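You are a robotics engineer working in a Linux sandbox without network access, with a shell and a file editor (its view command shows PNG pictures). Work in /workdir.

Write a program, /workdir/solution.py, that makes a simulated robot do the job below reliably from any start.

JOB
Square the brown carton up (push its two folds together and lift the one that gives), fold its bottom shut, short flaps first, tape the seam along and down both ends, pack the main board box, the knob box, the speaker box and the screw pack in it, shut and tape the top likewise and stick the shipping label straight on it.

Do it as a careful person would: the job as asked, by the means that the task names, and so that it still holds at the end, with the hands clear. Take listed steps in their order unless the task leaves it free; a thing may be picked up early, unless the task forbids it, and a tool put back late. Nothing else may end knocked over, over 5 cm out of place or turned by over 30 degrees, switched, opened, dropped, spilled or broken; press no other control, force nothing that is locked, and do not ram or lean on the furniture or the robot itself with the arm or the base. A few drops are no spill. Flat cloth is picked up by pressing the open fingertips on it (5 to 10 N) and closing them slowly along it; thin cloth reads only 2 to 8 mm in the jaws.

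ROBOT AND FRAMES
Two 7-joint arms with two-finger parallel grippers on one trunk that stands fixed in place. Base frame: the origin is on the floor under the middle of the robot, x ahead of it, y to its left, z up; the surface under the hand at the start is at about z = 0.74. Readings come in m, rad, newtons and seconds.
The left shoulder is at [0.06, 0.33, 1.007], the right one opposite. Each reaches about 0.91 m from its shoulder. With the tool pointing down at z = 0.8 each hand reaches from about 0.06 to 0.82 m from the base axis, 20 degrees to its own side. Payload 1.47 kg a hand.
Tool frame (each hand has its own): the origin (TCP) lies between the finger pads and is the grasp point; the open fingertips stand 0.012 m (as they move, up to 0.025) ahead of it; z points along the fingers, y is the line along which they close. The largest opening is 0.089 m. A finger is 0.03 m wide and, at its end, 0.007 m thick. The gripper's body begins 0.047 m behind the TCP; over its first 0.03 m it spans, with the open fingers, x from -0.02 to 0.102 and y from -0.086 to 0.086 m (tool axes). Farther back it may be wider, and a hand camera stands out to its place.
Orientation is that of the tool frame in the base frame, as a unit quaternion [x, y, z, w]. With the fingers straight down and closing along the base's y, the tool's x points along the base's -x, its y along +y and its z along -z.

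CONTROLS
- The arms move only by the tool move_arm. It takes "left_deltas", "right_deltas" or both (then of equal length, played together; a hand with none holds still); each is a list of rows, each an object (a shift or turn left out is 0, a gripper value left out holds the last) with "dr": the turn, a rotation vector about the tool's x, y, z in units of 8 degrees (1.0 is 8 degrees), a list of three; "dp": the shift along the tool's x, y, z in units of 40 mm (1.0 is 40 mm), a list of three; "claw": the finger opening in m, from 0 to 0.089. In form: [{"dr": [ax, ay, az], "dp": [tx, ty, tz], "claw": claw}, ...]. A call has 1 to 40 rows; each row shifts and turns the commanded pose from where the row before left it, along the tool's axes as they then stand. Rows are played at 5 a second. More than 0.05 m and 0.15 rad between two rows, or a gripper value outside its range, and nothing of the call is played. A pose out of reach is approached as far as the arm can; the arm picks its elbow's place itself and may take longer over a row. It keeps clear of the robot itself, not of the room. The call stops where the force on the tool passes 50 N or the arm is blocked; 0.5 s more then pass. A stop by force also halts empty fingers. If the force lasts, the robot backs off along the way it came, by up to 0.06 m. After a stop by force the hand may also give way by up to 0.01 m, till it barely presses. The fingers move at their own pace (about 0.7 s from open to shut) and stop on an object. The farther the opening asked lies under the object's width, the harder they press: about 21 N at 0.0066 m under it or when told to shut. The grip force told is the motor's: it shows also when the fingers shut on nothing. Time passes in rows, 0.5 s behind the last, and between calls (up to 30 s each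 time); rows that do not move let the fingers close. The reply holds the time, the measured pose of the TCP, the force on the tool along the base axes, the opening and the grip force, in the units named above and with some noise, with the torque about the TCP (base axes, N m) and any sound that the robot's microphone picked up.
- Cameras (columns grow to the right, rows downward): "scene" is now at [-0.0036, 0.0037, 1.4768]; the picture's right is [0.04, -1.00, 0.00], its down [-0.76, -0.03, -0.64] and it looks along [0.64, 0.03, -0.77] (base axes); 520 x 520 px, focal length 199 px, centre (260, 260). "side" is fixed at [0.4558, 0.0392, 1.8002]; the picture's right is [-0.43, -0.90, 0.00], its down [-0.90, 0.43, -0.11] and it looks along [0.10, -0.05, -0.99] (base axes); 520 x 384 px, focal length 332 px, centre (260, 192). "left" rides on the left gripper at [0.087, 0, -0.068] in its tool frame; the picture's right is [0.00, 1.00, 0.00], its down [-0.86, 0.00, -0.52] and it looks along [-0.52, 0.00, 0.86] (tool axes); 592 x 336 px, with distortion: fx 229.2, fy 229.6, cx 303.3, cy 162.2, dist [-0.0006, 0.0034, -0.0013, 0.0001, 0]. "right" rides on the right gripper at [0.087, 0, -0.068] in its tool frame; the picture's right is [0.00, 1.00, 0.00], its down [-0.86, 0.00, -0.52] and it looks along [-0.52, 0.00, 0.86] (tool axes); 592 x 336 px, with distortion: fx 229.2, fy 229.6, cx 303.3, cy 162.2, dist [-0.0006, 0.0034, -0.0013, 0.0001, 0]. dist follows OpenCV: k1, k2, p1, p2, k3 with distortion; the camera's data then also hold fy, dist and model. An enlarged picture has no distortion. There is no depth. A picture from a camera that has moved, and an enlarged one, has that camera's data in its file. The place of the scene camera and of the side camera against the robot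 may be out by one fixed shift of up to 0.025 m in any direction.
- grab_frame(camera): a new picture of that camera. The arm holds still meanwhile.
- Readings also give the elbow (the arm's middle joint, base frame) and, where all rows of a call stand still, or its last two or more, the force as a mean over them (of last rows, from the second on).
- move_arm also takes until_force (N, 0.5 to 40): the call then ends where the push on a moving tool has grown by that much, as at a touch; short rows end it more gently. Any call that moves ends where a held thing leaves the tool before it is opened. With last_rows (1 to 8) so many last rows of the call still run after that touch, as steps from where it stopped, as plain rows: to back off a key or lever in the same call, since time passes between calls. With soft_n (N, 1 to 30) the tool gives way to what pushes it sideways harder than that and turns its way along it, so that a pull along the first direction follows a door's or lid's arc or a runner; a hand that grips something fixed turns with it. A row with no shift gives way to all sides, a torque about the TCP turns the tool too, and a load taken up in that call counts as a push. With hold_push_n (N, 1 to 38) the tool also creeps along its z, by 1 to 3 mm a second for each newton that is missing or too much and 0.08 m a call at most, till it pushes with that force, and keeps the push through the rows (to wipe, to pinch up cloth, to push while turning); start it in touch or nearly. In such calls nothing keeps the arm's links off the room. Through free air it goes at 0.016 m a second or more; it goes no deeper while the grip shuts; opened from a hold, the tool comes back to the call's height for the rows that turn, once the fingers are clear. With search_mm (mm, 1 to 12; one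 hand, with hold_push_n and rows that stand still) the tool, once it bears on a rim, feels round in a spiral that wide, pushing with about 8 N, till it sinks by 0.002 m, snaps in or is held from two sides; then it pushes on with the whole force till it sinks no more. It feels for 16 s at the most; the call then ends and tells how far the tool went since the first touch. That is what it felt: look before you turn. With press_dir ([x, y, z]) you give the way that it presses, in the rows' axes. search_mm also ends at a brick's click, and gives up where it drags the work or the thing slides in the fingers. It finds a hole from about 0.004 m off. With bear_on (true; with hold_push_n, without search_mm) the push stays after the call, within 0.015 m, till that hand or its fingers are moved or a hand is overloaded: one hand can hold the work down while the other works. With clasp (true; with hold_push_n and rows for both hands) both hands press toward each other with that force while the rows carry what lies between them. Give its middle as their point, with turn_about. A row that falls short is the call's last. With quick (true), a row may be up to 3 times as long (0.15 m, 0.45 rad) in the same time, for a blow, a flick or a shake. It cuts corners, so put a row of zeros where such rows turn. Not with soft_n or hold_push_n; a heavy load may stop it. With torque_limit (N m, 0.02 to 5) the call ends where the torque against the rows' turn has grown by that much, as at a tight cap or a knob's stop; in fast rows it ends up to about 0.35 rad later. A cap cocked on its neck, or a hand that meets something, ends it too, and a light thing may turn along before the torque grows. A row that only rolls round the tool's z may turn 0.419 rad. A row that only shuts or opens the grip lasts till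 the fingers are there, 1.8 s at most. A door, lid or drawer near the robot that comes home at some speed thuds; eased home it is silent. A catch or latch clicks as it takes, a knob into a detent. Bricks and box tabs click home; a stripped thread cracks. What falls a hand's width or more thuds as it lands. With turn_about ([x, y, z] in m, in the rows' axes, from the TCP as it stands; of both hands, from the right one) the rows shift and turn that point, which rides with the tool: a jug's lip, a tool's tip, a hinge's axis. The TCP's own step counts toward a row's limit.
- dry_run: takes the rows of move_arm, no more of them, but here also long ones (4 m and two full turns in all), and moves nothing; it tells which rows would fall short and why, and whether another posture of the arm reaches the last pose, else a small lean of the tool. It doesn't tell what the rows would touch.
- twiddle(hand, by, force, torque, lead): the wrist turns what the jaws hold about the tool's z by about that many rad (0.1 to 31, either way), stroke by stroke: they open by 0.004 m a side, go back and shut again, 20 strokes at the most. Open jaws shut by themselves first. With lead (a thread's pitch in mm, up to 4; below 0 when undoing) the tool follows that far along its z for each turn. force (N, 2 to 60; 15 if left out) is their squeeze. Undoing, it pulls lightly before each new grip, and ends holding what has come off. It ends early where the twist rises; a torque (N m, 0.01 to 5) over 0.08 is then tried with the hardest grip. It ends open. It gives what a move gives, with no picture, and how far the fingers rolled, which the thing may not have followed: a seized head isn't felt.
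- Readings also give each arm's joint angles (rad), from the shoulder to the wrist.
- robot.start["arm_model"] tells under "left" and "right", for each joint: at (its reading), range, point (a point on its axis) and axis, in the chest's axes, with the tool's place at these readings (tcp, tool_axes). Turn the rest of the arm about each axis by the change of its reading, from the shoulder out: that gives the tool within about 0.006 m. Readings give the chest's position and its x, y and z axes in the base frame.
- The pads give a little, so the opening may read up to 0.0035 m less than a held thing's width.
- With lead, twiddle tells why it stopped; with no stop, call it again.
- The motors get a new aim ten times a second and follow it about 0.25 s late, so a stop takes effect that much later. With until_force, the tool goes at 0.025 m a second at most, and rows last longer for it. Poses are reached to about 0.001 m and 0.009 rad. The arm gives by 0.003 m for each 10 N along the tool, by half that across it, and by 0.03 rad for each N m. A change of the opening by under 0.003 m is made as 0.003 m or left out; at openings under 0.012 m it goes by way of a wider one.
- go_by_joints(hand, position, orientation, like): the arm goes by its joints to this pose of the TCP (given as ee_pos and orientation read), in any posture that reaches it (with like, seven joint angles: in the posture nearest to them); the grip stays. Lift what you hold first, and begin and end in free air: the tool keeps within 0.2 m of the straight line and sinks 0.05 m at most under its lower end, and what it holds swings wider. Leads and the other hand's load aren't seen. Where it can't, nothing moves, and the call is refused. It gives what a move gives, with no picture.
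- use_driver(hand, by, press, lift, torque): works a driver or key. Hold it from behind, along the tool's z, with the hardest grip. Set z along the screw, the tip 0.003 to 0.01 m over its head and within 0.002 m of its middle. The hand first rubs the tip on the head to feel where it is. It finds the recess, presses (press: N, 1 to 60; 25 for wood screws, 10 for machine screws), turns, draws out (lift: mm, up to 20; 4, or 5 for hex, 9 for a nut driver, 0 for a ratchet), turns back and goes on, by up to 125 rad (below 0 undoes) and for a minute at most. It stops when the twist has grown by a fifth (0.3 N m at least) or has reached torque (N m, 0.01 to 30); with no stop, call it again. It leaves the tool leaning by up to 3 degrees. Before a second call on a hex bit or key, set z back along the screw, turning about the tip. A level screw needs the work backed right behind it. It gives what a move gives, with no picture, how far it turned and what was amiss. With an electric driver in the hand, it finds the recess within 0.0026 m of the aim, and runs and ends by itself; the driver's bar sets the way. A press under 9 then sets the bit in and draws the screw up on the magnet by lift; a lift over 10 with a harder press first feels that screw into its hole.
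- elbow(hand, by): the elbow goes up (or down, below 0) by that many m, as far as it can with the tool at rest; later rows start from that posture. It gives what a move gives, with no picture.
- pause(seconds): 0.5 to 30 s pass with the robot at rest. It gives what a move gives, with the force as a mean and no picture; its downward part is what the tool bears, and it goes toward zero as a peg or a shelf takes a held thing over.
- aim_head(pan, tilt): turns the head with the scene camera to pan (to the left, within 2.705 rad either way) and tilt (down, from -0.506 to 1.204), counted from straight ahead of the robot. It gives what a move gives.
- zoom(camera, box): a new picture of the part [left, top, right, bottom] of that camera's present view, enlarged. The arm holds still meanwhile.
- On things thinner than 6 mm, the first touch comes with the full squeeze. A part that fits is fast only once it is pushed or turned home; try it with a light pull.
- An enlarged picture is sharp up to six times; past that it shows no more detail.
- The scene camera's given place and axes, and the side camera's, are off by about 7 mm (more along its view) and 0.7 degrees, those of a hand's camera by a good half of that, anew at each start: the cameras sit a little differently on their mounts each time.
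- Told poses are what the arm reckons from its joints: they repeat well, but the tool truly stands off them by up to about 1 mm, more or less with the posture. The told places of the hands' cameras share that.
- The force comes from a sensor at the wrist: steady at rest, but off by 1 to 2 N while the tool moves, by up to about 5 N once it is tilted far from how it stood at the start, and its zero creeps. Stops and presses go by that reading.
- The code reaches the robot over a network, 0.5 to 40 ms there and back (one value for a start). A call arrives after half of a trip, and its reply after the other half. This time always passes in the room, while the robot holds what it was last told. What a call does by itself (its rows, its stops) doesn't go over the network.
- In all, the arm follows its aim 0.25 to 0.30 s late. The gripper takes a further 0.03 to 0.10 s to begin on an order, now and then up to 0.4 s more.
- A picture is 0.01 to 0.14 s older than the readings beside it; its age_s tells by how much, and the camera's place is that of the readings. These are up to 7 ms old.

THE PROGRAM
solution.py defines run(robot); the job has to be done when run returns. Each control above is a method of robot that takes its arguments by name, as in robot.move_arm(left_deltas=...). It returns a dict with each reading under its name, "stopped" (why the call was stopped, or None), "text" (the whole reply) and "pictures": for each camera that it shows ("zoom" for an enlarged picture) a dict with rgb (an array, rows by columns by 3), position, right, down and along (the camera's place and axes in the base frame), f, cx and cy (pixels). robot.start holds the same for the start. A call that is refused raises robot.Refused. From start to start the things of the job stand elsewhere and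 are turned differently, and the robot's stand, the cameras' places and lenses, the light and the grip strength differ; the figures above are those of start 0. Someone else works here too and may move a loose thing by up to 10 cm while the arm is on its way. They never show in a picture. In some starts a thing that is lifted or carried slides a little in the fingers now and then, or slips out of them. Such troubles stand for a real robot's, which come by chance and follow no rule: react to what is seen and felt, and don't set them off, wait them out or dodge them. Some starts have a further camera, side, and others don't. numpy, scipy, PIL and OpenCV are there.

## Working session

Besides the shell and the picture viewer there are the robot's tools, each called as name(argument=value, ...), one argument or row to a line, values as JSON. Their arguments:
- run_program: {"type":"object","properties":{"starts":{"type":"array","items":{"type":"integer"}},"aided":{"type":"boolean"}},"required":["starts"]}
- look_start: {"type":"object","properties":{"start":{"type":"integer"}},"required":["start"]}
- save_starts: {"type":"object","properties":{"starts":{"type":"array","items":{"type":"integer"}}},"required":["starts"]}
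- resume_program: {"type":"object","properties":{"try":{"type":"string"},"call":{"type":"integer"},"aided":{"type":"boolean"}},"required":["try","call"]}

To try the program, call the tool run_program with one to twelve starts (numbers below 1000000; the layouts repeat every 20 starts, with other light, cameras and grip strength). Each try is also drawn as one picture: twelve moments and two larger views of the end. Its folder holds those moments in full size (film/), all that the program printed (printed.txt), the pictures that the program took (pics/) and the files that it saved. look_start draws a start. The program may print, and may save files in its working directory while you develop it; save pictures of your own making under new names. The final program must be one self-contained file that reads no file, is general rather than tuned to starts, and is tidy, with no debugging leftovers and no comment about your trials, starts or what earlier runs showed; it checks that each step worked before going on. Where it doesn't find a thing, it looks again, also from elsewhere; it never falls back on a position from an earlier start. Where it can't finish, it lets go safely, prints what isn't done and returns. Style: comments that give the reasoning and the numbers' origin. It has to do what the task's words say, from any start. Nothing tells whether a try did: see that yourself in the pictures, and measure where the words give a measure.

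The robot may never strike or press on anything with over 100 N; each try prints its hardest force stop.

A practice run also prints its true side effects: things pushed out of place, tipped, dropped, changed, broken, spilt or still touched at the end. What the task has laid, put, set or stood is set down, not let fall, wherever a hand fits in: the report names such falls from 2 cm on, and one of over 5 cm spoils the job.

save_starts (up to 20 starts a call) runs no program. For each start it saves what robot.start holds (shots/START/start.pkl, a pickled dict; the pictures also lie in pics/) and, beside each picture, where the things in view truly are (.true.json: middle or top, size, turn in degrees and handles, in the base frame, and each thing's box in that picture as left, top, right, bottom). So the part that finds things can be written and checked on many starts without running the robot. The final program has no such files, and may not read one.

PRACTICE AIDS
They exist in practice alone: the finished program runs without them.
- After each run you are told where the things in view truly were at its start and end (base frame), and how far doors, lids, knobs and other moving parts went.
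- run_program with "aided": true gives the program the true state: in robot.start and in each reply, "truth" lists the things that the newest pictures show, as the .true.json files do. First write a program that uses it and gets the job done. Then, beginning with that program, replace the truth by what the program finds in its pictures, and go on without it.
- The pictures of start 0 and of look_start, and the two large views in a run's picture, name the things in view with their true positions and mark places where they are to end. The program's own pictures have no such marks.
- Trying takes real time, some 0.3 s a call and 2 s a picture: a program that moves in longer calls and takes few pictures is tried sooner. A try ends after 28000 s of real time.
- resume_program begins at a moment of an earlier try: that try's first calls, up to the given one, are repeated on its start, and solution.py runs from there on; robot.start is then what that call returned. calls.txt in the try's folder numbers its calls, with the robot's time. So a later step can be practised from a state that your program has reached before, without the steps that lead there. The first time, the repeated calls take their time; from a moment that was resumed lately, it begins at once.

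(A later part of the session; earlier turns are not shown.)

```bash
cd /workdir/src; cat p1.py p2.py
```

```text
"""Squares a flat carton up, shuts and tapes its bottom, packs it, shuts and tapes its top and labels it.

Lengths are in m, angles in degrees (joints in rad), forces in N. Places are in the base frame.
"""
import math
import re
from collections import Counter
from contextlib import suppress
from itertools import islice
from typing import NamedTuple

import cv2
import numpy as np
from scipy.optimize import least_squares
from scipy.spatial.transform import Rotation

X, Y, Z = np.eye(3)
TABLE = 0.74
HANDS = ('left', 'right')
SIDE = {'left': 1, 'right': -1}


class Stuck(Exception):
    """A step did not work."""


def expect(condition, trouble):
    if not condition:
        raise Stuck(trouble)


# ---------------------------------------------------------------- geometry

def vec(*values):
    return np.array(values, float)


def unit(v):
    return v / np.linalg.norm(v)


def cs(angle):
    return math.cos(math.radians(angle)), math.sin(math.radians(angle))


def rot(axis, angle):
    return Rotation.from_rotvec(unit(axis) * math.radians(angle)).as_matrix()


def heading(yaw):
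    return vec(*cs(yaw), 0)


def wrapped(angle, period=360):
    return (angle + period / 2) % period - period / 2


def frame(z, x):
    """Tool axes with the fingers along z and the camera's side as near to x as can be."""
    z = unit(z)
    x = unit(x - z * (z @ x))
    return np.column_stack([x, np.cross(z, x), z])


def leaning(side, angle, x):
    """Tool axes that point down, with the wrist leant over toward side."""
    c, s = cs(angle)
    return frame(-Z * c - side * s, x)


def block(xs, ys, zs):
    return np.array([(x, y, z) for x in xs for y in ys for z in zs], float)


class Pose(NamedTuple):
    p: np.ndarray
    R: np.ndarray

    def shifted(self, by):
        return Pose(self.p + by, self.R)

    def raised(self, dz):
        return self.shifted(Z * dz)

    def carries(self, points):
        return self.p + np.asarray(points) @ self.R.T

    def backed(self, by):
        return self.shifted(-by * self.R[:, 2])

    def then(self, local):
        return Pose(self.carries(local.p), self.R @ local.R)

    def inverse(self):
        return Pose(-self.p @ self.R, self.R.T)


def placing(local, point, R):
    """The pose with axes R that brings the tool's point local to point."""
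    return Pose(point - R @ vec(*local), R)


def rows_between(a, b, step, turn):
    angle = np.linalg.norm(Rotation.from_matrix(a.R.T @ b.R).as_rotvec())
    return max(1, math.ceil(np.linalg.norm(b.p - a.p) / step), math.ceil(angle / turn))


def line(a, b, n):
    turn = Rotation.from_matrix(a.R.T @ b.R).as_rotvec()
    return [Pose(a.p + (b.p - a.p) * t, a.R @ Rotation.from_rotvec(turn * t).as_matrix())
            for t in np.arange(1, n + 1) / n]


def subdivided(poses):
    return poses[:1] + [p for a, b in zip(poses, poses[1:]) for p in line(a, b, rows_between(a, b, 0.04, 0.15))]


class Spot(NamedTuple):
    """Where a thing stands on the table and how it is turned."""
    x: float
    y: float
    yaw: float

    @property
    def pose(self):
        return Pose(vec(self.x, self.y, TABLE), rot(Z, self.yaw))

    def gap(self, other):
        return math.hypot(self.x - other.x, self.y - other.y)

    def toward(self, other, share):
        return Spot(*(a + (b - a) * share for a, b in zip(self, other)))

    def matches(self, other, distance, angle, period=360):
        return self.gap(other) < distance and abs(wrapped(self.yaw - other.yaw, period)) < angle


class Solid(NamedTuple):
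    """A box on the table that the arms keep clear of. It may slope toward its x."""
    spot: Spot
    size: tuple
    slope: float = 0

    def distance(self, points):
        p, R = self.spot.pose
        x, y, z = np.moveaxis((points - p) @ R, -1, 0)
        over = np.stack([abs(x - self.slope * z) - self.size[0] / 2, abs(y) - self.size[1] / 2, z - self.size[2]], -1)
        return np.linalg.norm(np.maximum(over, 0), axis=-1) + np.minimum(over.max(-1), 0)


def clearance(points, solids):
    """How far each point is from the nearest of the solids and the table."""
    return np.min([points[..., 2] - TABLE] + [s.distance(points) for s in solids], 0)


def gap(outline, poses, solids):
    """How near an outline comes to the solids on its way through the poses."""
    points = np.vstack([pose.carries(outline) for pose in subdivided(list(poses))])
    return min([s.distance(points).min() for s in solids], default=1)


# ---------------------------------------------------------------- arms

def fingertip(opening):
    """How far the fingertips stand ahead of the TCP; they swing forward as they close."""
    return float(np.interp(opening, (0, 0.03, 0.06, 0.089), (0.0243, 0.025, 0.021, 0.012)))


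TIP = fingertip(0)


def hand_outline(opening):
    """Points on the outside of a hand, in its tool frame: fingers, knuckles, body, plug and camera."""
    tip, finger, knuckle = fingertip(opening), opening / 2 + 0.007, 0.05 + 0.4 * opening
    return np.vstack([*[block((-0.015, -0.005, 0.005, 0.015), (-finger - more, finger + more), (tip - back,))
                        for back, more in ((0, 0), (0.015, 0.004), (0.03, 0.007))],
                      block((-0.018, 0.018), (-knuckle, knuckle), (tip - 0.045, tip - 0.07)),
                      block((-0.036, 0, 0.036), (-0.05, 0, 0.05), (-0.045, -0.1, -0.15)),
                      block((-0.058,), (-0.02, 0.02), (-0.075, -0.115)),
                      block((0.07, 0.098), (-0.013, 0.013), (-0.0615,)),
                      block((0.111,), (-0.013, 0.013), (-0.083,))])


# The room that the points along an arm should have, from the upper arm to the wrist.
BERTH = vec(*[0.1] * 8, 0.085, 0.05)


class Arm:
    """The kinematics of one arm. Every method works on a batch of postures."""

    def __init__(self, model, chest):
        self.at = np.array(model['at'])
        self.low, self.high = np.array(model['range']).T
        self.points = chest.carries(model['point'])
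        self.axes = np.array([chest.R @ unit(vec(*a)) for a in model['axis']])
        self.tcp = chest.carries(model['tcp'])
        self.tool = chest.R @ Rotation.from_matrix(np.array(model['tool_axes']).T).as_matrix()
        self.crossers = [np.cross(np.eye(3), a) for a in self.axes]
        self.side = np.sign(self.points[0, 1])

    def forward(self, q):
        R, t = np.tile(np.eye(3), (len(q), 1, 1)), np.zeros((len(q), 3))
        points, axes = np.empty((len(q), 7, 3)), np.empty((len(q), 7, 3))
        for i, turn in enumerate((q - self.at).T[..., None, None]):
            points[:, i], axes[:, i] = R @ self.points[i] + t, R @ self.axes[i]
            K = self.crossers[i]
            R = R @ (np.eye(3) + np.sin(turn) * K + (1 - np.cos(turn)) * (K @ K))
            t = points[:, i] - R @ self.points[i]
        return R @ self.tcp + t, R @ self.tool, points, axes

    def step(self, q, pose, damping=1e-5):
        """One least-motion step toward pose; a radian counts as 0.3 m."""
        p, R, points, axes = self.forward(q)
        error = np.hstack([pose.p - p, 0.3 * Rotation.from_matrix(pose.R @ R.transpose(0, 2, 1)).as_rotvec()])
        Jt = np.concatenate([np.cross(axes, p[:, None] - points), 0.3 * axes], 2)
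        JJt = Jt.transpose(0, 2, 1) @ Jt
        dq = (Jt @ np.linalg.solve(JJt + damping * np.eye(6), error[..., None]))[..., 0]
        q = q + dq * np.minimum(1, 0.4 / (abs(dq).max(1, keepdims=True) + 1e-9))
        return q, np.linalg.norm(error, axis=1), JJt

    def pull(self, point, radius):
        """The level shift that brings a point within radius of the shoulder."""
        way = (point - self.points[1]) * (1, 1, 0)
        return -unit(way) * max(np.linalg.norm(way) - radius, 0)

    def postures(self, pose, count=200):
        """Postures with the elbow up that reach pose, from seeds spread over the joints' middle ranges."""
        spread = np.random.default_rng(0).uniform(-1, 1, (count, 7))
        q = vec(0, 0, 0, 1.7, 0, 1.0, 0) + spread * vec(1.3, 1.0, 1.3, 0.7, 1.8, 1.5, 2.8)
        for _ in range(30):
            q, error, _ = self.step(q, pose, 1e-4)
            q = np.clip(q, self.low, self.high)
        return q[error < 0.002]

    def links(self, q):
        """Points along the links' axes, from the upper arm to the gripper's body."""
        p, R, points, _ = self.forward(q)
        knots = np.stack([points[:, i] for i in (0, 2, 3, 4, 6)] + [p - 0.1 * R[:, :, 2]], 1)
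        shares = ((0, .35), (0, .7), (1, 0), (2, 0), (2, .2), (2, .4), (2, .6), (2, .8), (3, 0), (3, .5), (4, 0), (4, 1))
        return np.stack([knots[:, i] * (1 - t) + knots[:, i + 1] * t for i, t in shares], 1)

    def strain(self, q, path, solids, other):
        """Tracks path as the controller does and scores the worst moment: under 1 is easy, over 4 will fail."""
        worst = np.zeros(len(q))
        for pose in path:
            for _ in range(3):
                q, error, JJt = self.step(q, pose)
            links = self.links(q)
            agility = np.sqrt(np.maximum(np.linalg.eigvalsh(JJt)[:, 0], 0))
            shortfalls = (
                (10, 0.35 - np.minimum(q - self.low, self.high - q).min(1)),                  # joint limits
                (40, 0.06 - agility),                                                         # singular postures
                (300, error - 0.002),                                                         # reach
                (30, 0.2 - np.linalg.norm(links[..., :2], axis=2).min(1)),                    # the trunk
                (30, 0.98 - links[:, 2:5, 2].min(1)),                                         # a hanging elbow
                (60, (BERTH - clearance(links[:, :-2], solids)).max(1)),                      # the room
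                (30, 0.2 - np.linalg.norm(links[:, :, None] - other, axis=3).min((1, 2))),    # the other arm
                (1.5, 1.3 - links[:, 3, 2]), (2, 0.33 - links[:, 3, 1] * self.side))          # elbow high and outside
            worst = np.maximum(worst, sum(weight * np.maximum(lack, 0) for weight, lack in shortfalls))
        return worst


# Here the hands hide nothing on the table from the head, and every joint is near its middle.
PARK = {'left': Pose(vec(0.36, 0.48, 1.1), frame(-Z, X)), 'right': Pose(vec(0.36, -0.48, 1.1), frame(-Z, X))}


class Hold(NamedTuple):
    """What a hand holds. The grasp is the tool's pose in the thing's frame."""
    name: str
    grasp: Pose
    width: float
    corners: np.ndarray
    park: Pose = None    # where the hand waits with it, if not in the usual place


class Bot:
    """Moves the hands by poses in the base frame."""

    def __init__(self, robot):
        self.robot, self.last = robot, robot.start
        chest = Pose(vec(*self.last['chest position']), np.array(self.last['chest axes'], float).T)
        self.arms = {h: Arm(self.last['arm_model'][h], chest) for h in HANDS}
        self.solids = {}    # for each thing, the boxes that it fills
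        self.held = {}      # by hand
        self.lost = {}      # for a thing that has slipped out, its pose at that moment
        self.heard = ''
        # Rows are relative to the commanded pose, which a pressing hand is not at, so it is kept here.
        self.aim = {h: self.pose(h) for h in HANDS}

    def pose(self, hand):
        return Pose(vec(*self.last[hand + '_ee_pos']), Rotation.from_quat(self.last[hand + '_orientation']).as_matrix())

    def force(self, hand):
        return vec(*self.last.get(hand + '_mean force', self.last[hand + '_contact_force']))

    def opening(self, hand):
        return self.last[hand + '_gripper_width']

    def joints(self, hand):
        return np.array([self.last[hand + '_joint angles']], float)

    def sync(self, *hands):
        for hand in hands:
            self.aim[hand] = self.pose(hand)

    def call(self, control, **arguments):
        reply = getattr(self.robot, control)(**arguments)
        self.heard += ' '.join(re.findall(r'heard:.*', reply['text']))
        if 'left_ee_pos' in reply:
            self.last = reply
        for hand, hold in list(self.held.items()):
            if self.opening(hand) < max(hold.width - 0.006, hold.width / 3):
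                self.lost[self.held.pop(hand).name] = self.pose(hand).then(hold.grasp.inverse())
                raise Stuck('the %s slipped out of the fingers' % hold.name)
        return reply

    def play(self, paths, claw=None, **options):
        """Plays up to 40 poses a hand in one call. Returns why it ended early, or None."""
        deltas = {}
        for hand, path in paths.items():
            opening = claw.get(hand) if isinstance(claw, dict) else claw
            deltas[hand + '_deltas'] = [
                {'dp': (a.R.T @ (b.p - a.p) / 0.04).tolist(),
                 'dr': (Rotation.from_matrix(a.R.T @ b.R).as_rotvec() / math.radians(8)).tolist(),
                 **({} if opening is None else {'claw': float(opening)})}
                for a, b in zip([self.aim[hand]] + path, path)]
            self.aim[hand] = path[-1]
        reply = self.call('move_arm', **deltas, **options)
        why = reply['stopped'] or next((t for t in reply['text'].split('\n') if 'out of reach' in t), None)
        if why or 'hold_push_n' in options:
            self.sync(*paths)
        return why

    def rows(self, goals, step, turn):
        """Fills in the way from the present aims through the goals, in step for both hands."""
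        paths = {h: [self.aim[h]] for h in goals}
        for poses in zip(*goals.values()):
            n = max(rows_between(paths[h][-1], pose, step, turn) for h, pose in zip(goals, poses))
            for hand, pose in zip(goals, poses):
                paths[hand] += line(paths[hand][-1], pose, n)
        return {h: path[1:] for h, path in paths.items()}

    def move(self, step=0.045, turn=0.14, rest=0, claw=None, **goals):
        """Moves left, right or both through a pose or a list of poses; rest adds still rows."""
        paths = self.rows({h: [g] if isinstance(g, Pose) else g for h, g in goals.items()}, step, turn)
        paths = {h: path + path[-1:] * rest for h, path in paths.items()}
        stops = 0
        while any(paths.values()):
            why = self.play({h: path[:40] for h, path in paths.items()}, claw)
            if not why:
                paths = {h: path[40:] for h, path in paths.items()}
                continue
            # Fingers that come off a thing they only pressed on end the call as a lost load does; the move goes on.
            stops += 1
            if 'left the tool' not in why or stops > 3:
                raise Stuck('a move ended early: ' + why)
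            row = re.search(r'row (\d+)', self.last['text'])
            paths = self.rows({h: path[int(row.group(1)) - 1 if row else 0:] for h, path in paths.items()}, 0.045, 0.14)

    def grip(self, hand, opening):
        self.play({hand: [self.aim[hand]] * 3}, opening)
        return self.opening(hand)

    def touch(self, hand, goal, force):
        """Moves slowly toward goal; tells whether something stopped the hand."""
        path = self.rows({hand: [goal]}, 0.004, 0.05)[hand]
        return any(self.play({hand: path[i:i + 40]}, until_force=force) for i in range(0, len(path), 40))

    def press(self, hand, force):
        """Presses straight down and keeps pressing while the other hand works."""
        self.play({hand: [self.aim[hand]] * 8}, hold_push_n=force, bear_on=True,
                  press_dir=(self.aim[hand].R.T @ -Z).tolist())

    def leave(self, **shifts):
        """Backs off from what the hands touch; once they are free, they are where they are aimed."""
        self.move(**{h: self.aim[h].shifted(by) for h, by in shifts.items()}, step=0.03)
        self.sync(*shifts)

    def give_way(self, hand, by):
        """Backs off as far as the arm reaches."""
        with suppress(Stuck):
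            self.leave(**{hand: by})
        self.sync(hand)

    def obstacles(self, *but):
        return [solid for name, solids in self.solids.items() if name not in but for solid in solids]

    def outline(self, hand):
        hold, own = self.held.get(hand), hand_outline(self.opening(hand))
        return np.vstack([own, hold.grasp.inverse().carries(hold.corners)]) if hold else own

    def is_clear(self, hand, poses):
        """Whether the hand passes everything by 2 cm, or at least by as much as at the way's ends."""
        other = HANDS[hand == 'left']
        points = np.array([pose.carries(self.outline(hand)) for pose in poses])
        theirs = self.pose(other).carries(self.outline(other))
        links = self.arms[other].links(self.joints(other))[0]
        gaps = np.min([clearance(points, self.obstacles()).min(1),
                       np.linalg.norm(points[:, :, None] - theirs, axis=3).min((1, 2)) - 0.02,
                       np.linalg.norm(points[:, :, None] - links, axis=3).min((1, 2)) - 0.06], 0)
        return gaps.min() > min(0.02, gaps[0] - 0.003, gaps[-1] - 0.003)

    def plan(self, hand, path):
        """The postures at the start of path, best first, with their strains."""
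        arm, other = self.arms[hand], HANDS[hand == 'left']
        starts = arm.postures(path[0])
        if not len(starts):
            return starts, np.array([np.inf])
        strains = arm.strain(starts, subdivided(path), self.obstacles(), self.arms[other].links(self.joints(other))[0])
        order = np.argsort(strains + 0.08 * abs(starts - self.joints(hand)).max(1))
        return starts[order], strains[order]

    def can_swing(self, hand, q):
        """Whether the even turn of all joints to posture q is clear. If it takes the tool far off the straight line,
        go_by_joints takes a way of its own instead, which is safe only on the spot where the hand parks."""
        arm, now, other = self.arms[hand], self.joints(hand), HANDS[hand == 'left']
        swing = now + (q - now) * np.linspace(0, 1, 25)[:, None]
        (p, R, _, _), links = arm.forward(swing), arm.links(swing)
        stray = np.linalg.norm(p[:, None] - np.linspace(p[0], p[-1], 25), axis=2).min(1).max()
        even = stray < 0.19 and p[:, 2].min() > p[[0, -1], 2].min() - 0.045
        return ((even or abs(p[[0, -1]] - PARK[hand].p).max() < 0.02) and self.is_clear(hand, list(map(Pose, p, R)))
                and (clearance(links[:, :-2], self.obstacles()) > 0.75 * BERTH).all()
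                and np.linalg.norm(links[:, :, None] - self.arms[other].links(self.joints(other))[0], axis=3).min() > 0.14)

    def transit(self, hand, path, most=3):
        """Goes straight to the start of path if that leaves the arm fit for the rest, else by the joints."""
        arm, other = self.arms[hand], HANDS[hand == 'left']
        starts, strains = self.plan(hand, path)
        if strains[0] > most:
            return False
        straight = subdivided([self.pose(hand), path[0]])
        strain = arm.strain(self.joints(hand), straight[1:] + subdivided(path), self.obstacles(),
                            self.arms[other].links(self.joints(other))[0])[0]
        if strain < np.clip(strains[0] + 0.3, 2.2 * (hand in self.held), 4) and self.is_clear(hand, straight):
            self.move(**{hand: path[0]}, rest=1)
            self.sync(hand)    # a small error in the turn that the rows start from adds up over a long way
            return True
        distinct = {tuple(q // 0.15): q for q in starts[strains < strains[0] + 0.6]}
        for q in islice((q for q in distinct.values() if self.can_swing(hand, q)), 8):
            with suppress(self.robot.Refused):
                reply = self.call('go_by_joints', hand=hand, position=path[0].p.tolist(), like=q.tolist(),
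                                  orientation=Rotation.from_matrix(path[0].R).as_quat().tolist())
                self.sync(hand)
                if reply['stopped'] and 'left the tool' not in reply['stopped']:
                    raise Stuck('the %s arm was stopped: %s' % (hand, reply['stopped']))
                return True
        return False

    def reach(self, hand, *path):
        """Brings a free hand to the first pose, in a posture from which it can follow the others.
        Where there is no direct way, it leaves and arrives higher up, or goes by its parking place."""
        self.sync(hand)
        now, goal, home, least = self.pose(hand), path[0], PARK[hand], self.plan(hand, list(path))[1][0]
        expect(least < np.inf, 'the %s hand does not reach that far' % hand)
        leads = [[], [goal.raised(0.1)], [Pose(home.p, goal.R), goal.raised(0.05)]]
        for via in (now, now.raised(0.1), Pose(home.p, now.R), home):
            for lead in leads if via is now or self.transit(hand, [via]) else ():
                if self.is_clear(hand, subdivided(lead + [goal])) and self.transit(hand, [*lead, *path], max(least + 0.5, 2)):
                    if lead:
                        self.move(**{hand: lead[1:] + [goal]}, rest=1)
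                        self.sync(hand)
                    return
        raise Stuck('the %s hand finds no clear way' % hand)

    def park(self, *hands):
        for hand in hands:
            goal = hand in self.held and self.held[hand].park or PARK[hand]
            if rows_between(self.pose(hand), goal, 0.01, 0.05) > 1:
                self.reach(hand, goal)
```

```bash
cd /workdir/src; cat p3.py p4.py
```

```text
# ---------------------------------------------------------------- things

# A colour is log(R/B), 2 log(G/sqrt(RB)) and a little of log brightness, each less the table's.
# Shade, exposure and a camera's colour cast drop out of the first two.
BROWN, ORANGE, BLUE = vec(0.74, 0.06, 0), vec(1.35, 0.26, 0), vec(-0.6, -0.03, 0)
WHITE, PINK, GREEN, YELLOW = vec(0.24, -0.05, 0), vec(0.47, -0.61, 0), vec(-0.08, 0.92, 0), vec(1.7, 1.04, 0)
PAPER, DARK = vec(0.19, -0.02, 0.05), vec(0.1, -0.05, -0.13)

# How far a fit may go from its first guess: shifts along x, y and z, turns about them, and leans of y and z toward x.
ON_TABLE = vec(0.05, 0.05, 0, 0, 0, 0.5, 0, 0)
IN_HAND = vec(0.01, 0.003, 0.01, 0.01, 0.1, 0.02, 0, 0)
FLOATING, SKEWED, LEANING = (ON_TABLE + np.eye(8)[i] * spread for i, spread in ((2, 0.05), (6, 0.03), (7, 0.5)))


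def box(x, y, z):
    """The corners of a box; a single number stands for plus and minus that."""
    return block(*[(-v, v) if np.isscalar(v) else v for v in (x, y, z)])


def drum(x, y, radius, z):
    return np.array([vec(x, y, level) + radius * heading(a) for a in range(0, 360, 15) for level in z])


class Shape(NamedTuple):
    """What a thing looks like, in its own frame, whose origin is on the table."""
    colour: np.ndarray
    parts: tuple            # convex parts whose common outline is looked for
    period: float = 180     # it looks the same when turned by this
    vague: tuple = ()       # parts of uncertain place that may hide some of that outline
    bulk: tuple = ()        # parts of other colours, which only count as obstacles
    ground: np.ndarray = vec(0, 0, 0)    # the colour that it is seen against
    give: np.ndarray = ON_TABLE
    slope: float = 0
    rest: Pose = Pose(0 * X, np.eye(3))    # for a thing that has tumbled, where its usual frame is

    @property
    def size(self):
        return np.ptp(np.vstack(self.parts), axis=0)

    @property
    def corners(self):
        return np.vstack(self.parts + self.bulk)

    def solids(self, spot):
        upright = [part - self.slope * part[:, 2:] * X for part in self.parts + self.vague + self.bulk]
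        return [Solid(Spot(*spot.pose.carries((low + high) / 2)[:2], spot.yaw), (*(high - low)[:2], high[2]), self.slope)
                for low, high in ((part.min(0), part.max(0)) for part in upright)]


# Sizes are measured on the things. An item's long side is its x.
ITEMS = {'main board box': Shape(PINK, (box(0.0525, 0.026, (0, 0.026)),)),
         'knob box': Shape(WHITE, (box(0.039, 0.021, (0, 0.028)),)),
         'speaker box': Shape(GREEN, (box(0.023, 0.023, (0, 0.03)),), 90),
         'screw pack': Shape(YELLOW, (drum(0, 0, 0.023, (0, 0.033)),), 15)}


def on_its_side(shape):
    _, width, height = shape.size
    return Shape(shape.colour, (shape.parts[0][:, (0, 2, 1)] + (0, -height / 2, width / 2),))


# The tape gun lies on its side. Its x runs from the handle to the roller, along the handle's middle.
GUN = Shape(BLUE, (box((-0.15, -0.025), 0.0102, (0.0145, 0.0435)), drum(0.037, 0.027, 0.0357, (0.0545,))), 360,
            bulk=(drum(0.037, 0.027, 0.0535, (0, 0.057)), box((0.03, 0.154), (-0.048, 0.005), (0, 0.058))))
ROLL, ROLLER = vec(0.037, 0.027, 0.029), vec(0.1415, -0.036, 0.029)    # their middles; the roller is 0.012 in radius

# Plate up, it rests tilted onto its handle's end, and the plate hides the front of the handle and most of the hub.
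FLIP = Pose(vec(-0.002, 0, 0.056), rot(Y, -4) @ rot(X, 180))
HUB = drum(0.037, 0.027, 0.0357, (0.003,))
FLIPPED = Shape(BLUE, (FLIP.carries(box((-0.15, -0.04), 0.0102, (0.0145, 0.0435))), FLIP.carries(HUB[HUB[:, 1] > 0.04])), 360,
                vague=(FLIP.carries(box((-0.037, 0.08), (-0.015, 0.041), (0,))),), bulk=tuple(map(FLIP.carries, GUN.bulk)),
                rest=FLIP)


def on_edge(roll, pitch, height):
    """The gun with its roll upright, and the roll's middle so high over the origin."""
    rest = placing(ROLL, Z * height, rot(Y, pitch) @ rot(X, roll))
    return Shape(BLUE, (rest.carries(GUN.parts[0]),), 360, bulk=tuple(map(rest.carries, GUN.bulk)), rest=rest)


# The ways in which a thing may lie after a fall. On edge, the gun rests on any two of its roll, roller and handle.
FALLEN = {'gun': (GUN, FLIPPED, on_edge(-90, 49, 0.0535), on_edge(-90, -22, 0.0535), on_edge(90, -7, 0.0615)),
          **{name: (shape, on_its_side(shape)) for name, shape in ITEMS.items()}}

# The label lies on the feeder and stands out over its front; x points from its front to its back.
LABEL = Shape(PAPER, (box(0.057, 0.046, (0.075,)),), 360, bulk=(box((-0.033, 0.085), 0.06, (0, 0.075)),), ground=DARK)

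# The leaflet leans back from its lower edge. Only its lower part is seen against the table.
SLOPE = 0.51
LEAFLET = Shape(WHITE, (np.vstack([box((SLOPE * z,), 0.21, (z,)) for z in (0, 0.118)]),), 360,
                vague=(np.vstack([box((SLOPE * z,), 0.21, (z,)) for z in (0.108, 0.265)]),
                       box((0.01, 0.193), 0.21, (0, 0.003))),
                bulk=(np.vstack([box((SLOPE * z, SLOPE * z + 0.1), 0.21, (z,)) for z in (0, 0.265)]),), slope=SLOPE)

# The carton's x runs along its long walls. LONG and WIDE are half its outside, WALL is its height.
LONG, WIDE, WALL, FLAP = 0.119, 0.0935, 0.096, 0.092
END = WALL / 2 + FLAP
# The rim's height over the table: standing on the top flaps, and on the shut bottom. FLOOR is the floor's inside.
UPENDED, UPRIGHT, FLOOR = 0.187, 0.098, 0.008

# Flat, its origin is the middle of the long wall that lies on the table, and the fold at -x is a little raised.
FLAT = Shape(BROWN, (box(0.113, END, (0, 0.003)), box((-0.293, -0.067), END, (0.0105, 0.0135)),
                     np.vstack([box((0.113,), END - 0.004, (0.0065,)), box((-0.063,), END - 0.004, (0.0135,))]),
                     np.vstack([box((-0.117,), END - 0.004, (0,)), box((-0.293,), END - 0.004, (0.007,))]),
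                     np.vstack([box((0.115,), WALL / 2, (0, 0.0065)), box((-0.295,), WALL / 2, (0.007, 0.0135))])), 360)
TUBE = Shape(BROWN, (box(LONG - 0.004, END, (0, 2 * WIDE)), box(LONG, END - 0.008, (0.004, 2 * WIDE - 0.004))),
             give=LEANING)


STUCK_LABEL = Shape(PAPER, (box(0.057, 0.046, (UPRIGHT + 0.002,)),), ground=BROWN)


def standing(rim, shut=False):
    """The carton with its rim so high over the table."""
    flaps = () if shut else (box(LONG + 0.004, WIDE + 0.004, (rim + 0.004, rim + FLAP)),)
    walls = (box(LONG - 0.004, WIDE, (0.001, rim + 0.003 * shut)), box(LONG, WIDE - 0.004, (0.008, rim - 0.002)))
    return Shape(BROWN, walls, vague=flaps, give=SKEWED)


# ---------------------------------------------------------------- seeing

def moved(pose, by):
    lean = np.array([[1, by[6], math.sin(by[7])], [0, 1, 0], [0, 0, math.cos(by[7])]]) if len(by) > 6 else np.eye(3)
    return Pose(pose.carries(by[:3]), pose.R @ Rotation.from_rotvec(by[3:6]).as_matrix() @ lean)


def spot_of(pose):
    return Spot(*pose.p[:2], math.degrees(math.atan2(pose.R[1, 0], pose.R[0, 0])))


def sample(image, uv):
    return cv2.remap(image, np.float32(uv - 0.5), None, cv2.INTER_LINEAR, borderMode=cv2.BORDER_REPLICATE)


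class Edges(NamedTuple):
    """Points on a thing's outline, and where the picture shows its edge beside each."""
    local: np.ndarray
    normals: np.ndarray
    seen: np.ndarray
    sharp: np.ndarray

    def misfit(self, view, pose):
        return ((view.project(pose.carries(self.local)) - self.seen) * self.normals).sum(1)


class View:
    """A picture without distortion. The camera's axes are right, down and along."""

    def __init__(self, picture):
        self.told = self.camera = Pose(vec(*picture['position']),
                                       np.column_stack([picture[k] for k in ('right', 'down', 'along')]))
        self.f, self.centre = picture['f'], vec(picture['cx'], picture['cy'])
        self.size = vec(*picture['rgb'].shape[1::-1])
        r, g, b = np.log(cv2.GaussianBlur(np.float32(picture['rgb']), (0, 0), 0.7) + 4).transpose(2, 0, 1)
        self.colours = np.dstack([r - b, 2 * g - r - b, 0.05 * (r + g + b)])

    def project(self, points):
        local = (points - self.camera.p) @ self.camera.R
        return self.centre + self.f * local[..., :2] / np.maximum(local[..., 2:], 0.01)

    def onto(self, uv, z):
        """Where the rays through these pixels meet the level z."""
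        rays = np.hstack([(uv - self.centre) / self.f, np.ones((len(uv), 1))]) @ self.camera.R.T
        return self.camera.p + rays * (z - self.camera.p[2]) / rays[:, 2:]

    def shows(self, uv):
        return ((uv > 4) & (uv < self.size - 4)).all(-1)

    def scale(self, point):
        """Pixels to a metre, at this point."""
        return self.f / np.linalg.norm(point - self.camera.p)

    def likeness(self, colour, ground=vec(0, 0, 0)):
        apart = np.linalg.norm((self.colours - colour)[..., :2], axis=2)
        return np.float32(np.clip(1.15 - apart / np.linalg.norm(colour - ground), 0, 1))

    def depth(self, shape, point):
        """How far each pixel's colour lies along the way from the ground's to the thing's, with print closed over."""
        way, width = shape.colour - shape.ground, 2 * int(0.003 * self.scale(point)) + 1
        depth = np.float32(np.clip((self.colours - shape.ground) @ way / (way @ way), -0.1, 1.15))
        return cv2.morphologyEx(depth, cv2.MORPH_CLOSE, np.ones((width, width)))

    def outline(self, shape, pose):
        """Points every few pixels along the visible outline, in the thing's frame, with their outward normals."""
        hulls = []
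        for part in shape.parts + shape.vague:
            uv = self.project(pose.carries(part))
            order = cv2.convexHull(np.float32(uv), returnPoints=False)[:, 0]
            sides = np.roll(uv[order], -1, 0) - uv[order]
            lengths = np.linalg.norm(sides, axis=1)
            hulls.append((part[order], uv[order], sides[:, ::-1] * (1, -1) / lengths[:, None], lengths))
        local, normals = [], []
        for corners, _, outward, lengths in hulls[:len(shape.parts)]:
            for a, b, normal, count in zip(corners, np.roll(corners, -1, 0), outward, np.minimum(lengths // 5 + 1, 60)):
                local += [a + (b - a) * (k + 0.5) / count for k in range(int(count))]
                normals += [normal] * int(count)
        local, normals = np.array(local), np.array(normals)
        beside = self.project(pose.carries(local)) + 0.5 * normals
        free = self.shows(beside)
        for _, corners, outward, _ in hulls:
            free &= ((beside[:, None] - corners) * outward).sum(2).max(1) > 0
        return local[free], normals[free]

    def edges(self, shape, pose, reach, depth):
        """Looks across the outline, by reach either way, for the step from the thing's colour to the ground's."""
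        local, normals = self.outline(shape, pose)
        if len(local) < 10:
            return None
        uv, span = self.project(pose.carries(local)), max(reach * self.scale(pose.p), 3)
        across = np.arange(-span - 3, span + 3, 0.25)
        profiles = sample(depth, uv[:, None] + across[:, None] * normals[:, None])
        slope = np.arange(-12, 13) * np.exp(-(np.arange(-12, 13) / 7) ** 2)
        steps = cv2.filter2D(profiles, -1, -2 * slope[None] / abs(slope).sum())
        best = (steps * (1 - 0.5 * abs(across) / span) * (abs(across) <= span)).argmax(1)
        return Edges(local, normals, uv + across[best, None] * normals, steps[np.arange(len(best)), best] > 0.2)

    def fit(self, shape, guess):
        """Moves the outline onto the picture's edges. Returns the pose and the share of the outline borne out."""
        depth, give, by = self.depth(shape, guess.p), shape.give, np.zeros(8)
        for reach in np.geomspace(min(shape.size[:2].min() / 3, 0.04), 0.003, 5):
            edges = self.edges(shape, moved(guess, by * give), reach, depth)
            if edges is None:
                return guess, 0
            slack = max(reach * self.scale(guess.p) / 4, 0.7)
            by = least_squares(lambda t: np.append(edges.misfit(self, moved(guess, t * give)) * edges.sharp / slack, t),
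                               by, loss='cauchy', max_nfev=12).x
        pose = moved(guess, by * give)
        near = abs(edges.misfit(self, pose)) < max(0.0025 * self.scale(pose.p), 1.5)
        inside = sample(self.likeness(shape.colour, shape.ground), (edges.seen - 2 * edges.normals)[None])[0]
        return pose, np.mean(near & edges.sharp & (inside > 0.35)) * (abs(by[6]) < 5)    # so skew, it fits from any side

    def search(self, shape, around, radius, yaws, allowed=lambda spot: True):
        """The best fit within radius of around. Unless the thing is plainly there, fits start where a stencil of the
        outline best matches the colour."""
        fits = [self.fit(shape, around.pose)]
        if fits[0][1] > 0.92 and spot_of(fits[0][0]).matches(around, 0.02, 10) and allowed(spot_of(fits[0][0])):
            return fits[0]
        cell, level = shape.size[:2].min() / 12, TABLE + np.vstack(shape.parts)[:, 2].mean()
        rim = int(np.linalg.norm(np.vstack(shape.parts), axis=1).max() / cell) + 4
        steps = np.arange(-int(radius / cell) - rim, int(radius / cell) + rim + 1) * cell
        grid = np.dstack([*np.meshgrid(around[0] + steps, around[1] + steps), np.full((len(steps),) * 2, level)])
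        uv = self.project(grid)
        alike = self.likeness(shape.colour, shape.ground) * self.depth(shape, Spot(*around).pose.p).clip(0, 1)
        plan = sample(alike, uv) * self.shows(uv)
        matches = []
        for yaw in yaws:
            stencil = np.zeros((2 * rim + 1,) * 2, np.float32)
            for part in shape.parts + shape.vague:
                shadow = self.onto(self.project(Spot(*around[:2], yaw).pose.carries(part)), level)[:, :2] - vec(*around[:2])
                cv2.fillConvexPoly(stencil, cv2.convexHull(np.int32(np.round(shadow / cell + rim))), 1)
            border = cv2.dilate(stencil, np.ones((5, 5))) - stencil
            matches.append(cv2.matchTemplate(np.float32(plan), stencil / stencil.sum() - border / border.sum(), cv2.TM_CCORR))
        matches = np.array(matches)
        while len(fits) < 7 and matches.max() > 0.06:
            turn, row, column = np.unravel_index(matches.argmax(), matches.shape)
            matches[:, max(row - 5, 0):row + 6, max(column - 5, 0):column + 6] = 0
            fits.append(self.fit(shape, Spot(*grid[row + rim, column + rim, :2], yaws[turn]).pose))
        return max([fit for fit in fits if allowed(spot_of(fit[0]))], key=lambda fit: fit[1], default=(None, 0))

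    def table_colour(self):
        """The table fills a good third of the work area, and but for the gun's handle nothing there is bluer."""
        uv = self.project(block(np.arange(0.45, 0.7, 0.01), np.arange(-0.6, 0.35, 0.01), (TABLE,)))
        colours = sample(self.colours, uv[None, self.shows(uv)])[0]
        ranked = colours[colours[:, 0].argsort()]
        return np.median(ranked[len(ranked) // 10:len(ranked) // 3], 0)


def calibrate(views, guess):
    """Finds how each camera sits on its mount from (camera, view) pairs of the flat carton.

    A hand camera's errors change sides when the hand is turned round, so the views together fix the carton's
    place; the carton in turn fixes the scene camera. The spreads are those stated for the cameras."""
    cameras = ('scene',) + HANDS
    spread = np.concatenate([[0.02] * 3, [0.01] * 3] + [[0.003] * 3, [0.005] * 3] * 2 + [ON_TABLE])

    def place(t):
        mounts = dict(zip(cameras, (t * spread)[:18].reshape(3, 6)))
        for camera, view in views:
            view.camera = moved(view.told, mounts[camera])
        return mounts, moved(guess, (t * spread)[18:])

    # Each view is first fitted alone, so that its edges are the right ones whatever its camera's error.
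    sights = []
    for _, view in views:
        pose = view.fit(FLAT._replace(give=vec(0.01, 0.01, 0.02, 0.02, 0.02, 0.02, 0, 0)), view.fit(FLAT, guess)[0])[0]
        sights.append((view, view.edges(FLAT, pose, 0.003, view.depth(FLAT, pose.p))))
    if any(edges is None for _, edges in sights):
        return None, None, 1

    def misfits(t):
        pose = place(t)[1]
        return np.concatenate([edges.misfit(view, pose)[edges.sharp] / view.scale(pose.p) for view, edges in sights])

    t = np.zeros(len(spread))
    for slack in (0.01, 0.002):
        t = least_squares(lambda t: np.append(misfits(t) / slack, t), t, loss='soft_l1').x
    return (*place(t), np.median(abs(misfits(t))))

class Scene:
    """Takes the pictures, and keeps where the things were last seen."""

    def __init__(self, bot):
        self.bot, self.shapes, self.spots = bot, {}, {}
        self.whole = {hand: View(bot.last['pictures'][hand]) for hand in HANDS}
        self.rides = {hand: bot.pose(hand).inverse().then(self.whole[hand].told) for hand in HANDS}
        self.mounts = {camera: np.zeros(6) for camera in ('scene',) + HANDS}
        self.tints = {}      # the table's colour in each camera
        self.table = None    # the table's outline
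        self.fallen = set()

    def note(self, name, shape, spot):
        self.shapes[name], self.spots[name], self.bot.solids[name] = shape, spot, shape.solids(spot)
        return spot

    def view(self, camera, points):
        """An enlarged picture of these points."""
        whole = self.whole[camera]
        if camera in HANDS:
            self.bot.call('pause', seconds=0.5)    # a picture is older than the readings, so the hand has to rest
            whole.camera = self.bot.pose(camera).then(self.rides[camera])
        uv = whole.project(points)
        half = whole.size / 2 * np.clip((np.ptp(uv, axis=0) / whole.size).max(), 1 / 6, 0.98)
        middle = np.clip((uv.min(0) + uv.max(0)) / 2, half, whole.size - half)
        corners = np.append(middle - half, middle + half).clip(0, np.tile(whole.size, 2))
        view = View(self.bot.call('zoom', camera=camera, box=corners.tolist())['pictures']['zoom'])
        view.camera = moved(view.told, self.mounts[camera])
        if camera not in self.tints:
            self.tints[camera] = view.table_colour()
        view.colours -= self.tints[camera]
        return view

    def view_of(self, shape, around, radius, camera='scene'):
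        return self.view(camera, np.vstack([Spot(*around).pose.carries(np.vstack(shape.parts)) + corner
                                            for corner in box(radius + 0.015, radius + 0.015, (0,))]))

    def margin(self, point):
        """How far inside the table's edge a point lies."""
        return cv2.pointPolygonTest(self.table, (float(point[0]), float(point[1])), True)

    def look(self, name, shape, around, radius, camera='scene', turn=180):
        """Looks for a thing within radius and turn of around. Returns its pose, or None."""
        def allowed(spot):
            inside = name not in ('carton', 'leaflet') and clearance(spot.pose.p + Z * 0.02, self.bot.obstacles(name, *ITEMS)) < 0
            return self.margin(spot) > -0.02 and not inside and abs(wrapped(spot.yaw - around.yaw, shape.period)) < turn + 10

        def search(shape):
            most = min(turn, shape.period / 2)
            yaws = around.yaw + np.arange(-most, most + 1, 10)
            pose, share = view.search(shape, around, radius, yaws, allowed)
            if name in self.fallen and 0 < share < 0.8 and radius > 0.1:    # a tall thing looks different from there
                pose, share = view.search(shape, spot_of(pose), 0.1, yaws, allowed)
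            return pose, share, shape

        view = self.view_of(shape, around, radius, camera)
        pose, share, shape = max(map(search, FALLEN[name] if name in self.fallen else [shape]), key=lambda fit: fit[1])
        if share < 0.6:
            return None
        if radius > 2 * shape.size.max():    # it was small in that picture
            return self.look(name, shape, spot_of(pose), 0.02, camera, 20)
        spot = spot_of(pose)
        self.note(name, shape, spot._replace(yaw=around.yaw + wrapped(spot.yaw - around.yaw, shape.period)))
        return pose

    def overlook(self, hand, around, height=0.3):
        """Holds a hand's camera straight over a place, or as near to that as the arm reaches and the things allow."""
        arm, point = self.bot.arms[hand], vec(around[0], around[1], TABLE)
        for height in np.arange(height, 0.55, 0.02):
            eye = point + Z * height + arm.pull(point, 0.87 - height / 2)
            pose = Pose(eye, frame(point - eye, np.cross(point - arm.points[1], Z))).then(self.rides[hand].inverse())
            if gap(hand_outline(0.089), [pose], self.bot.obstacles()) > 0.03:
                break
        self.bot.reach(hand, pose)
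        self.bot.grip(hand, 0.089)

    def locate(self, name, shape=None, around=None, radius=0.12, hands=HANDS, turn=180):
        """Finds a thing from the head; failing that with these hands out of the way, and then from above."""
        shape, around = shape or self.shapes[name], around or self.spots[name]
        pose = self.look(name, shape, around, radius, turn=turn)
        if pose is None and hands:
            self.bot.park(*hands)
            pose = self.look(name, shape, around, radius + 0.1, turn=turn)
        if pose is not None and name in self.fallen:    # how it lies now is seen better from near by
            pose, around = None, self.spots[name]
        places = [(around.x, around.y), *block((0.45, 0.75), (0.25, -0.15, -0.55), (0,))]
        for place in places:
            hand = 'left' if place[1] > -0.1 else 'right'
            if pose is None and hand in set(hands) - set(self.bot.held) and math.dist(place[:2], around[:2]) < radius + 0.25:
                self.overlook(hand, place, 0.3 + shape.size[2] * 0.6)
                pose = self.look(name, shape, Spot(*place[:2], around.yaw), 0.25, hand, turn)
                self.bot.park(hand)
        expect(pose is not None, 'the %s is not to be seen' % name)
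        self.fallen.discard(name)
        return pose

    def stands(self, name, distance=0.004, angle=2):
        """Whether a thing still stands where it was seen, though arms may hide half of it now."""
        shape, spot = self.shapes[name], self.spots[name]
        pose, share = self.view_of(shape, spot, 0.02).fit(shape, spot.pose)
        return share > 0.3 and spot_of(pose).matches(spot, distance, angle, shape.period)

    def gun_has_slid(self):
        """Looks at the gun in the right hand. If its nose is off by more than the fit's error, notes how it lies now."""
        hold, hand, shape = self.bot.held['right'], self.bot.pose('right'), self.shapes['gun']._replace(give=IN_HAND)
        meant = hand.then(hold.grasp.inverse())
        view = self.view('right', meant.carries(np.vstack(shape.parts)))
        pose, share = view.fit(shape, meant)
        if share < 0.65:    # in the jaws it can only turn about their axis and slide across it
            guesses = [hand.then(Pose(Z * sunk, rot(Y, turn))).then(hold.grasp.inverse())
                       for turn in range(-45, 46, 9) for sunk in (0, 0.012, 0.024)]
            pose, share = max((view.fit(shape, guess) for guess in guesses), key=lambda fit: fit[1])
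        print('in hand', moved_by(meant.inverse().then(pose)), share, np.linalg.norm(pose.carries(ROLLER) - meant.carries(ROLLER)))
        expect(share > 0.5, 'the gun does not lie in the fingers as it should')
        slid = np.linalg.norm(pose.carries(ROLLER) - meant.carries(ROLLER)) > 0.008
        if slid:
            self.bot.held['right'] = hold._replace(grasp=pose.inverse().then(hand))
        return slid

    def survey(self):
        """Finds the table and all things on it, and calibrates the cameras."""
        bot = self.bot
        bot.call('aim_head', pan=0.0, tilt=0.95)
        bot.park(*HANDS)
        self.whole['scene'] = View(bot.call('grab_frame', camera='scene')['pictures']['scene'])
        self.trace_table()
        # The head's height is known only to some 3 cm. How far off the table the carton seems to lie corrects it.
        pose = self.look('carton', FLAT._replace(give=FLOATING), Spot(0.5, -0.12, 90), 0.25, turn=50)
        if pose is not None:
            self.mounts['scene'][:3] -= (pose.p[2] - TABLE) * self.whole['scene'].told.R[2]
        self.locate('leaflet', LEAFLET, Spot(0.8, -0.15, 0), 0.25, (), turn=30)
        self.locate('carton', FLAT, Spot(0.5, -0.12, 90), 0.25, turn=50)
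        self.calibrate()
        self.trace_table()
        self.locate('leaflet', hands=(), turn=10)
        self.locate('label', LABEL, Spot(0.68, 0.12, 0), 0.25, turn=50)
        self.locate('gun', GUN, Spot(0.58, -0.55, 0), 0.22)
        for name, shape in ITEMS.items():
            self.locate(name, shape, Spot(0.56, 0.1, 0), 0.33)

    def trace_table(self):
        """The table's outline is the hull of the large patches of its colour."""
        grid = block(np.arange(0.1, 1.2, 0.005), np.arange(-1, 0.7, 0.005), (TABLE,)).reshape(220, -1, 3)
        view = self.view('scene', box((0.25, 1), (-0.8, 0.5), (TABLE,)))
        uv = view.project(grid)
        alike = np.linalg.norm(cv2.blur(sample(view.colours, uv), (3, 3)) * (1, 1, 1.8), axis=2) < 0.1
        patches = cv2.morphologyEx(np.uint8(alike & view.shows(uv)), cv2.MORPH_OPEN, np.ones((5, 5)))
        _, labels, stats, _ = cv2.connectedComponentsWithStats(patches)
        large = (stats[labels, cv2.CC_STAT_AREA] > 1000) & (labels > 0)
        expect(large.any(), 'the table is not to be seen')
        self.table = cv2.convexHull(np.float32(grid[large, :2]))

    def calibrate(self):
        """Each hand looks at the flat carton from both sides."""
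        self.locate('carton', turn=20)
        spot, views = self.spots['carton'], []
        for hand in HANDS:
            for lean, x, back, height in ((31, -1, 0.1, 0.24), (0, 1, 0.08, 0.27)):
                local = Pose(vec(-0.09 + SIDE[hand] * 0.05, back, height), leaning(Y, lean, x * Y))
                pose = spot.pose.then(local)
                self.bot.reach(hand, pose.shifted(self.bot.arms[hand].pull(pose.p, 0.64)))
                views.append((hand, self.view_of(FLAT, spot, 0.03, hand)))
            self.bot.park(hand)
        expect(self.stands('carton'), 'the carton has been moved')
        views.append(('scene', self.view_of(FLAT, spot, 0.03)))
        mounts, pose, misfit = calibrate(views, spot.pose)
        expect(misfit < 0.0005, 'the cameras do not agree')
        self.mounts = mounts
        self.note('carton', FLAT, spot_of(pose))
```

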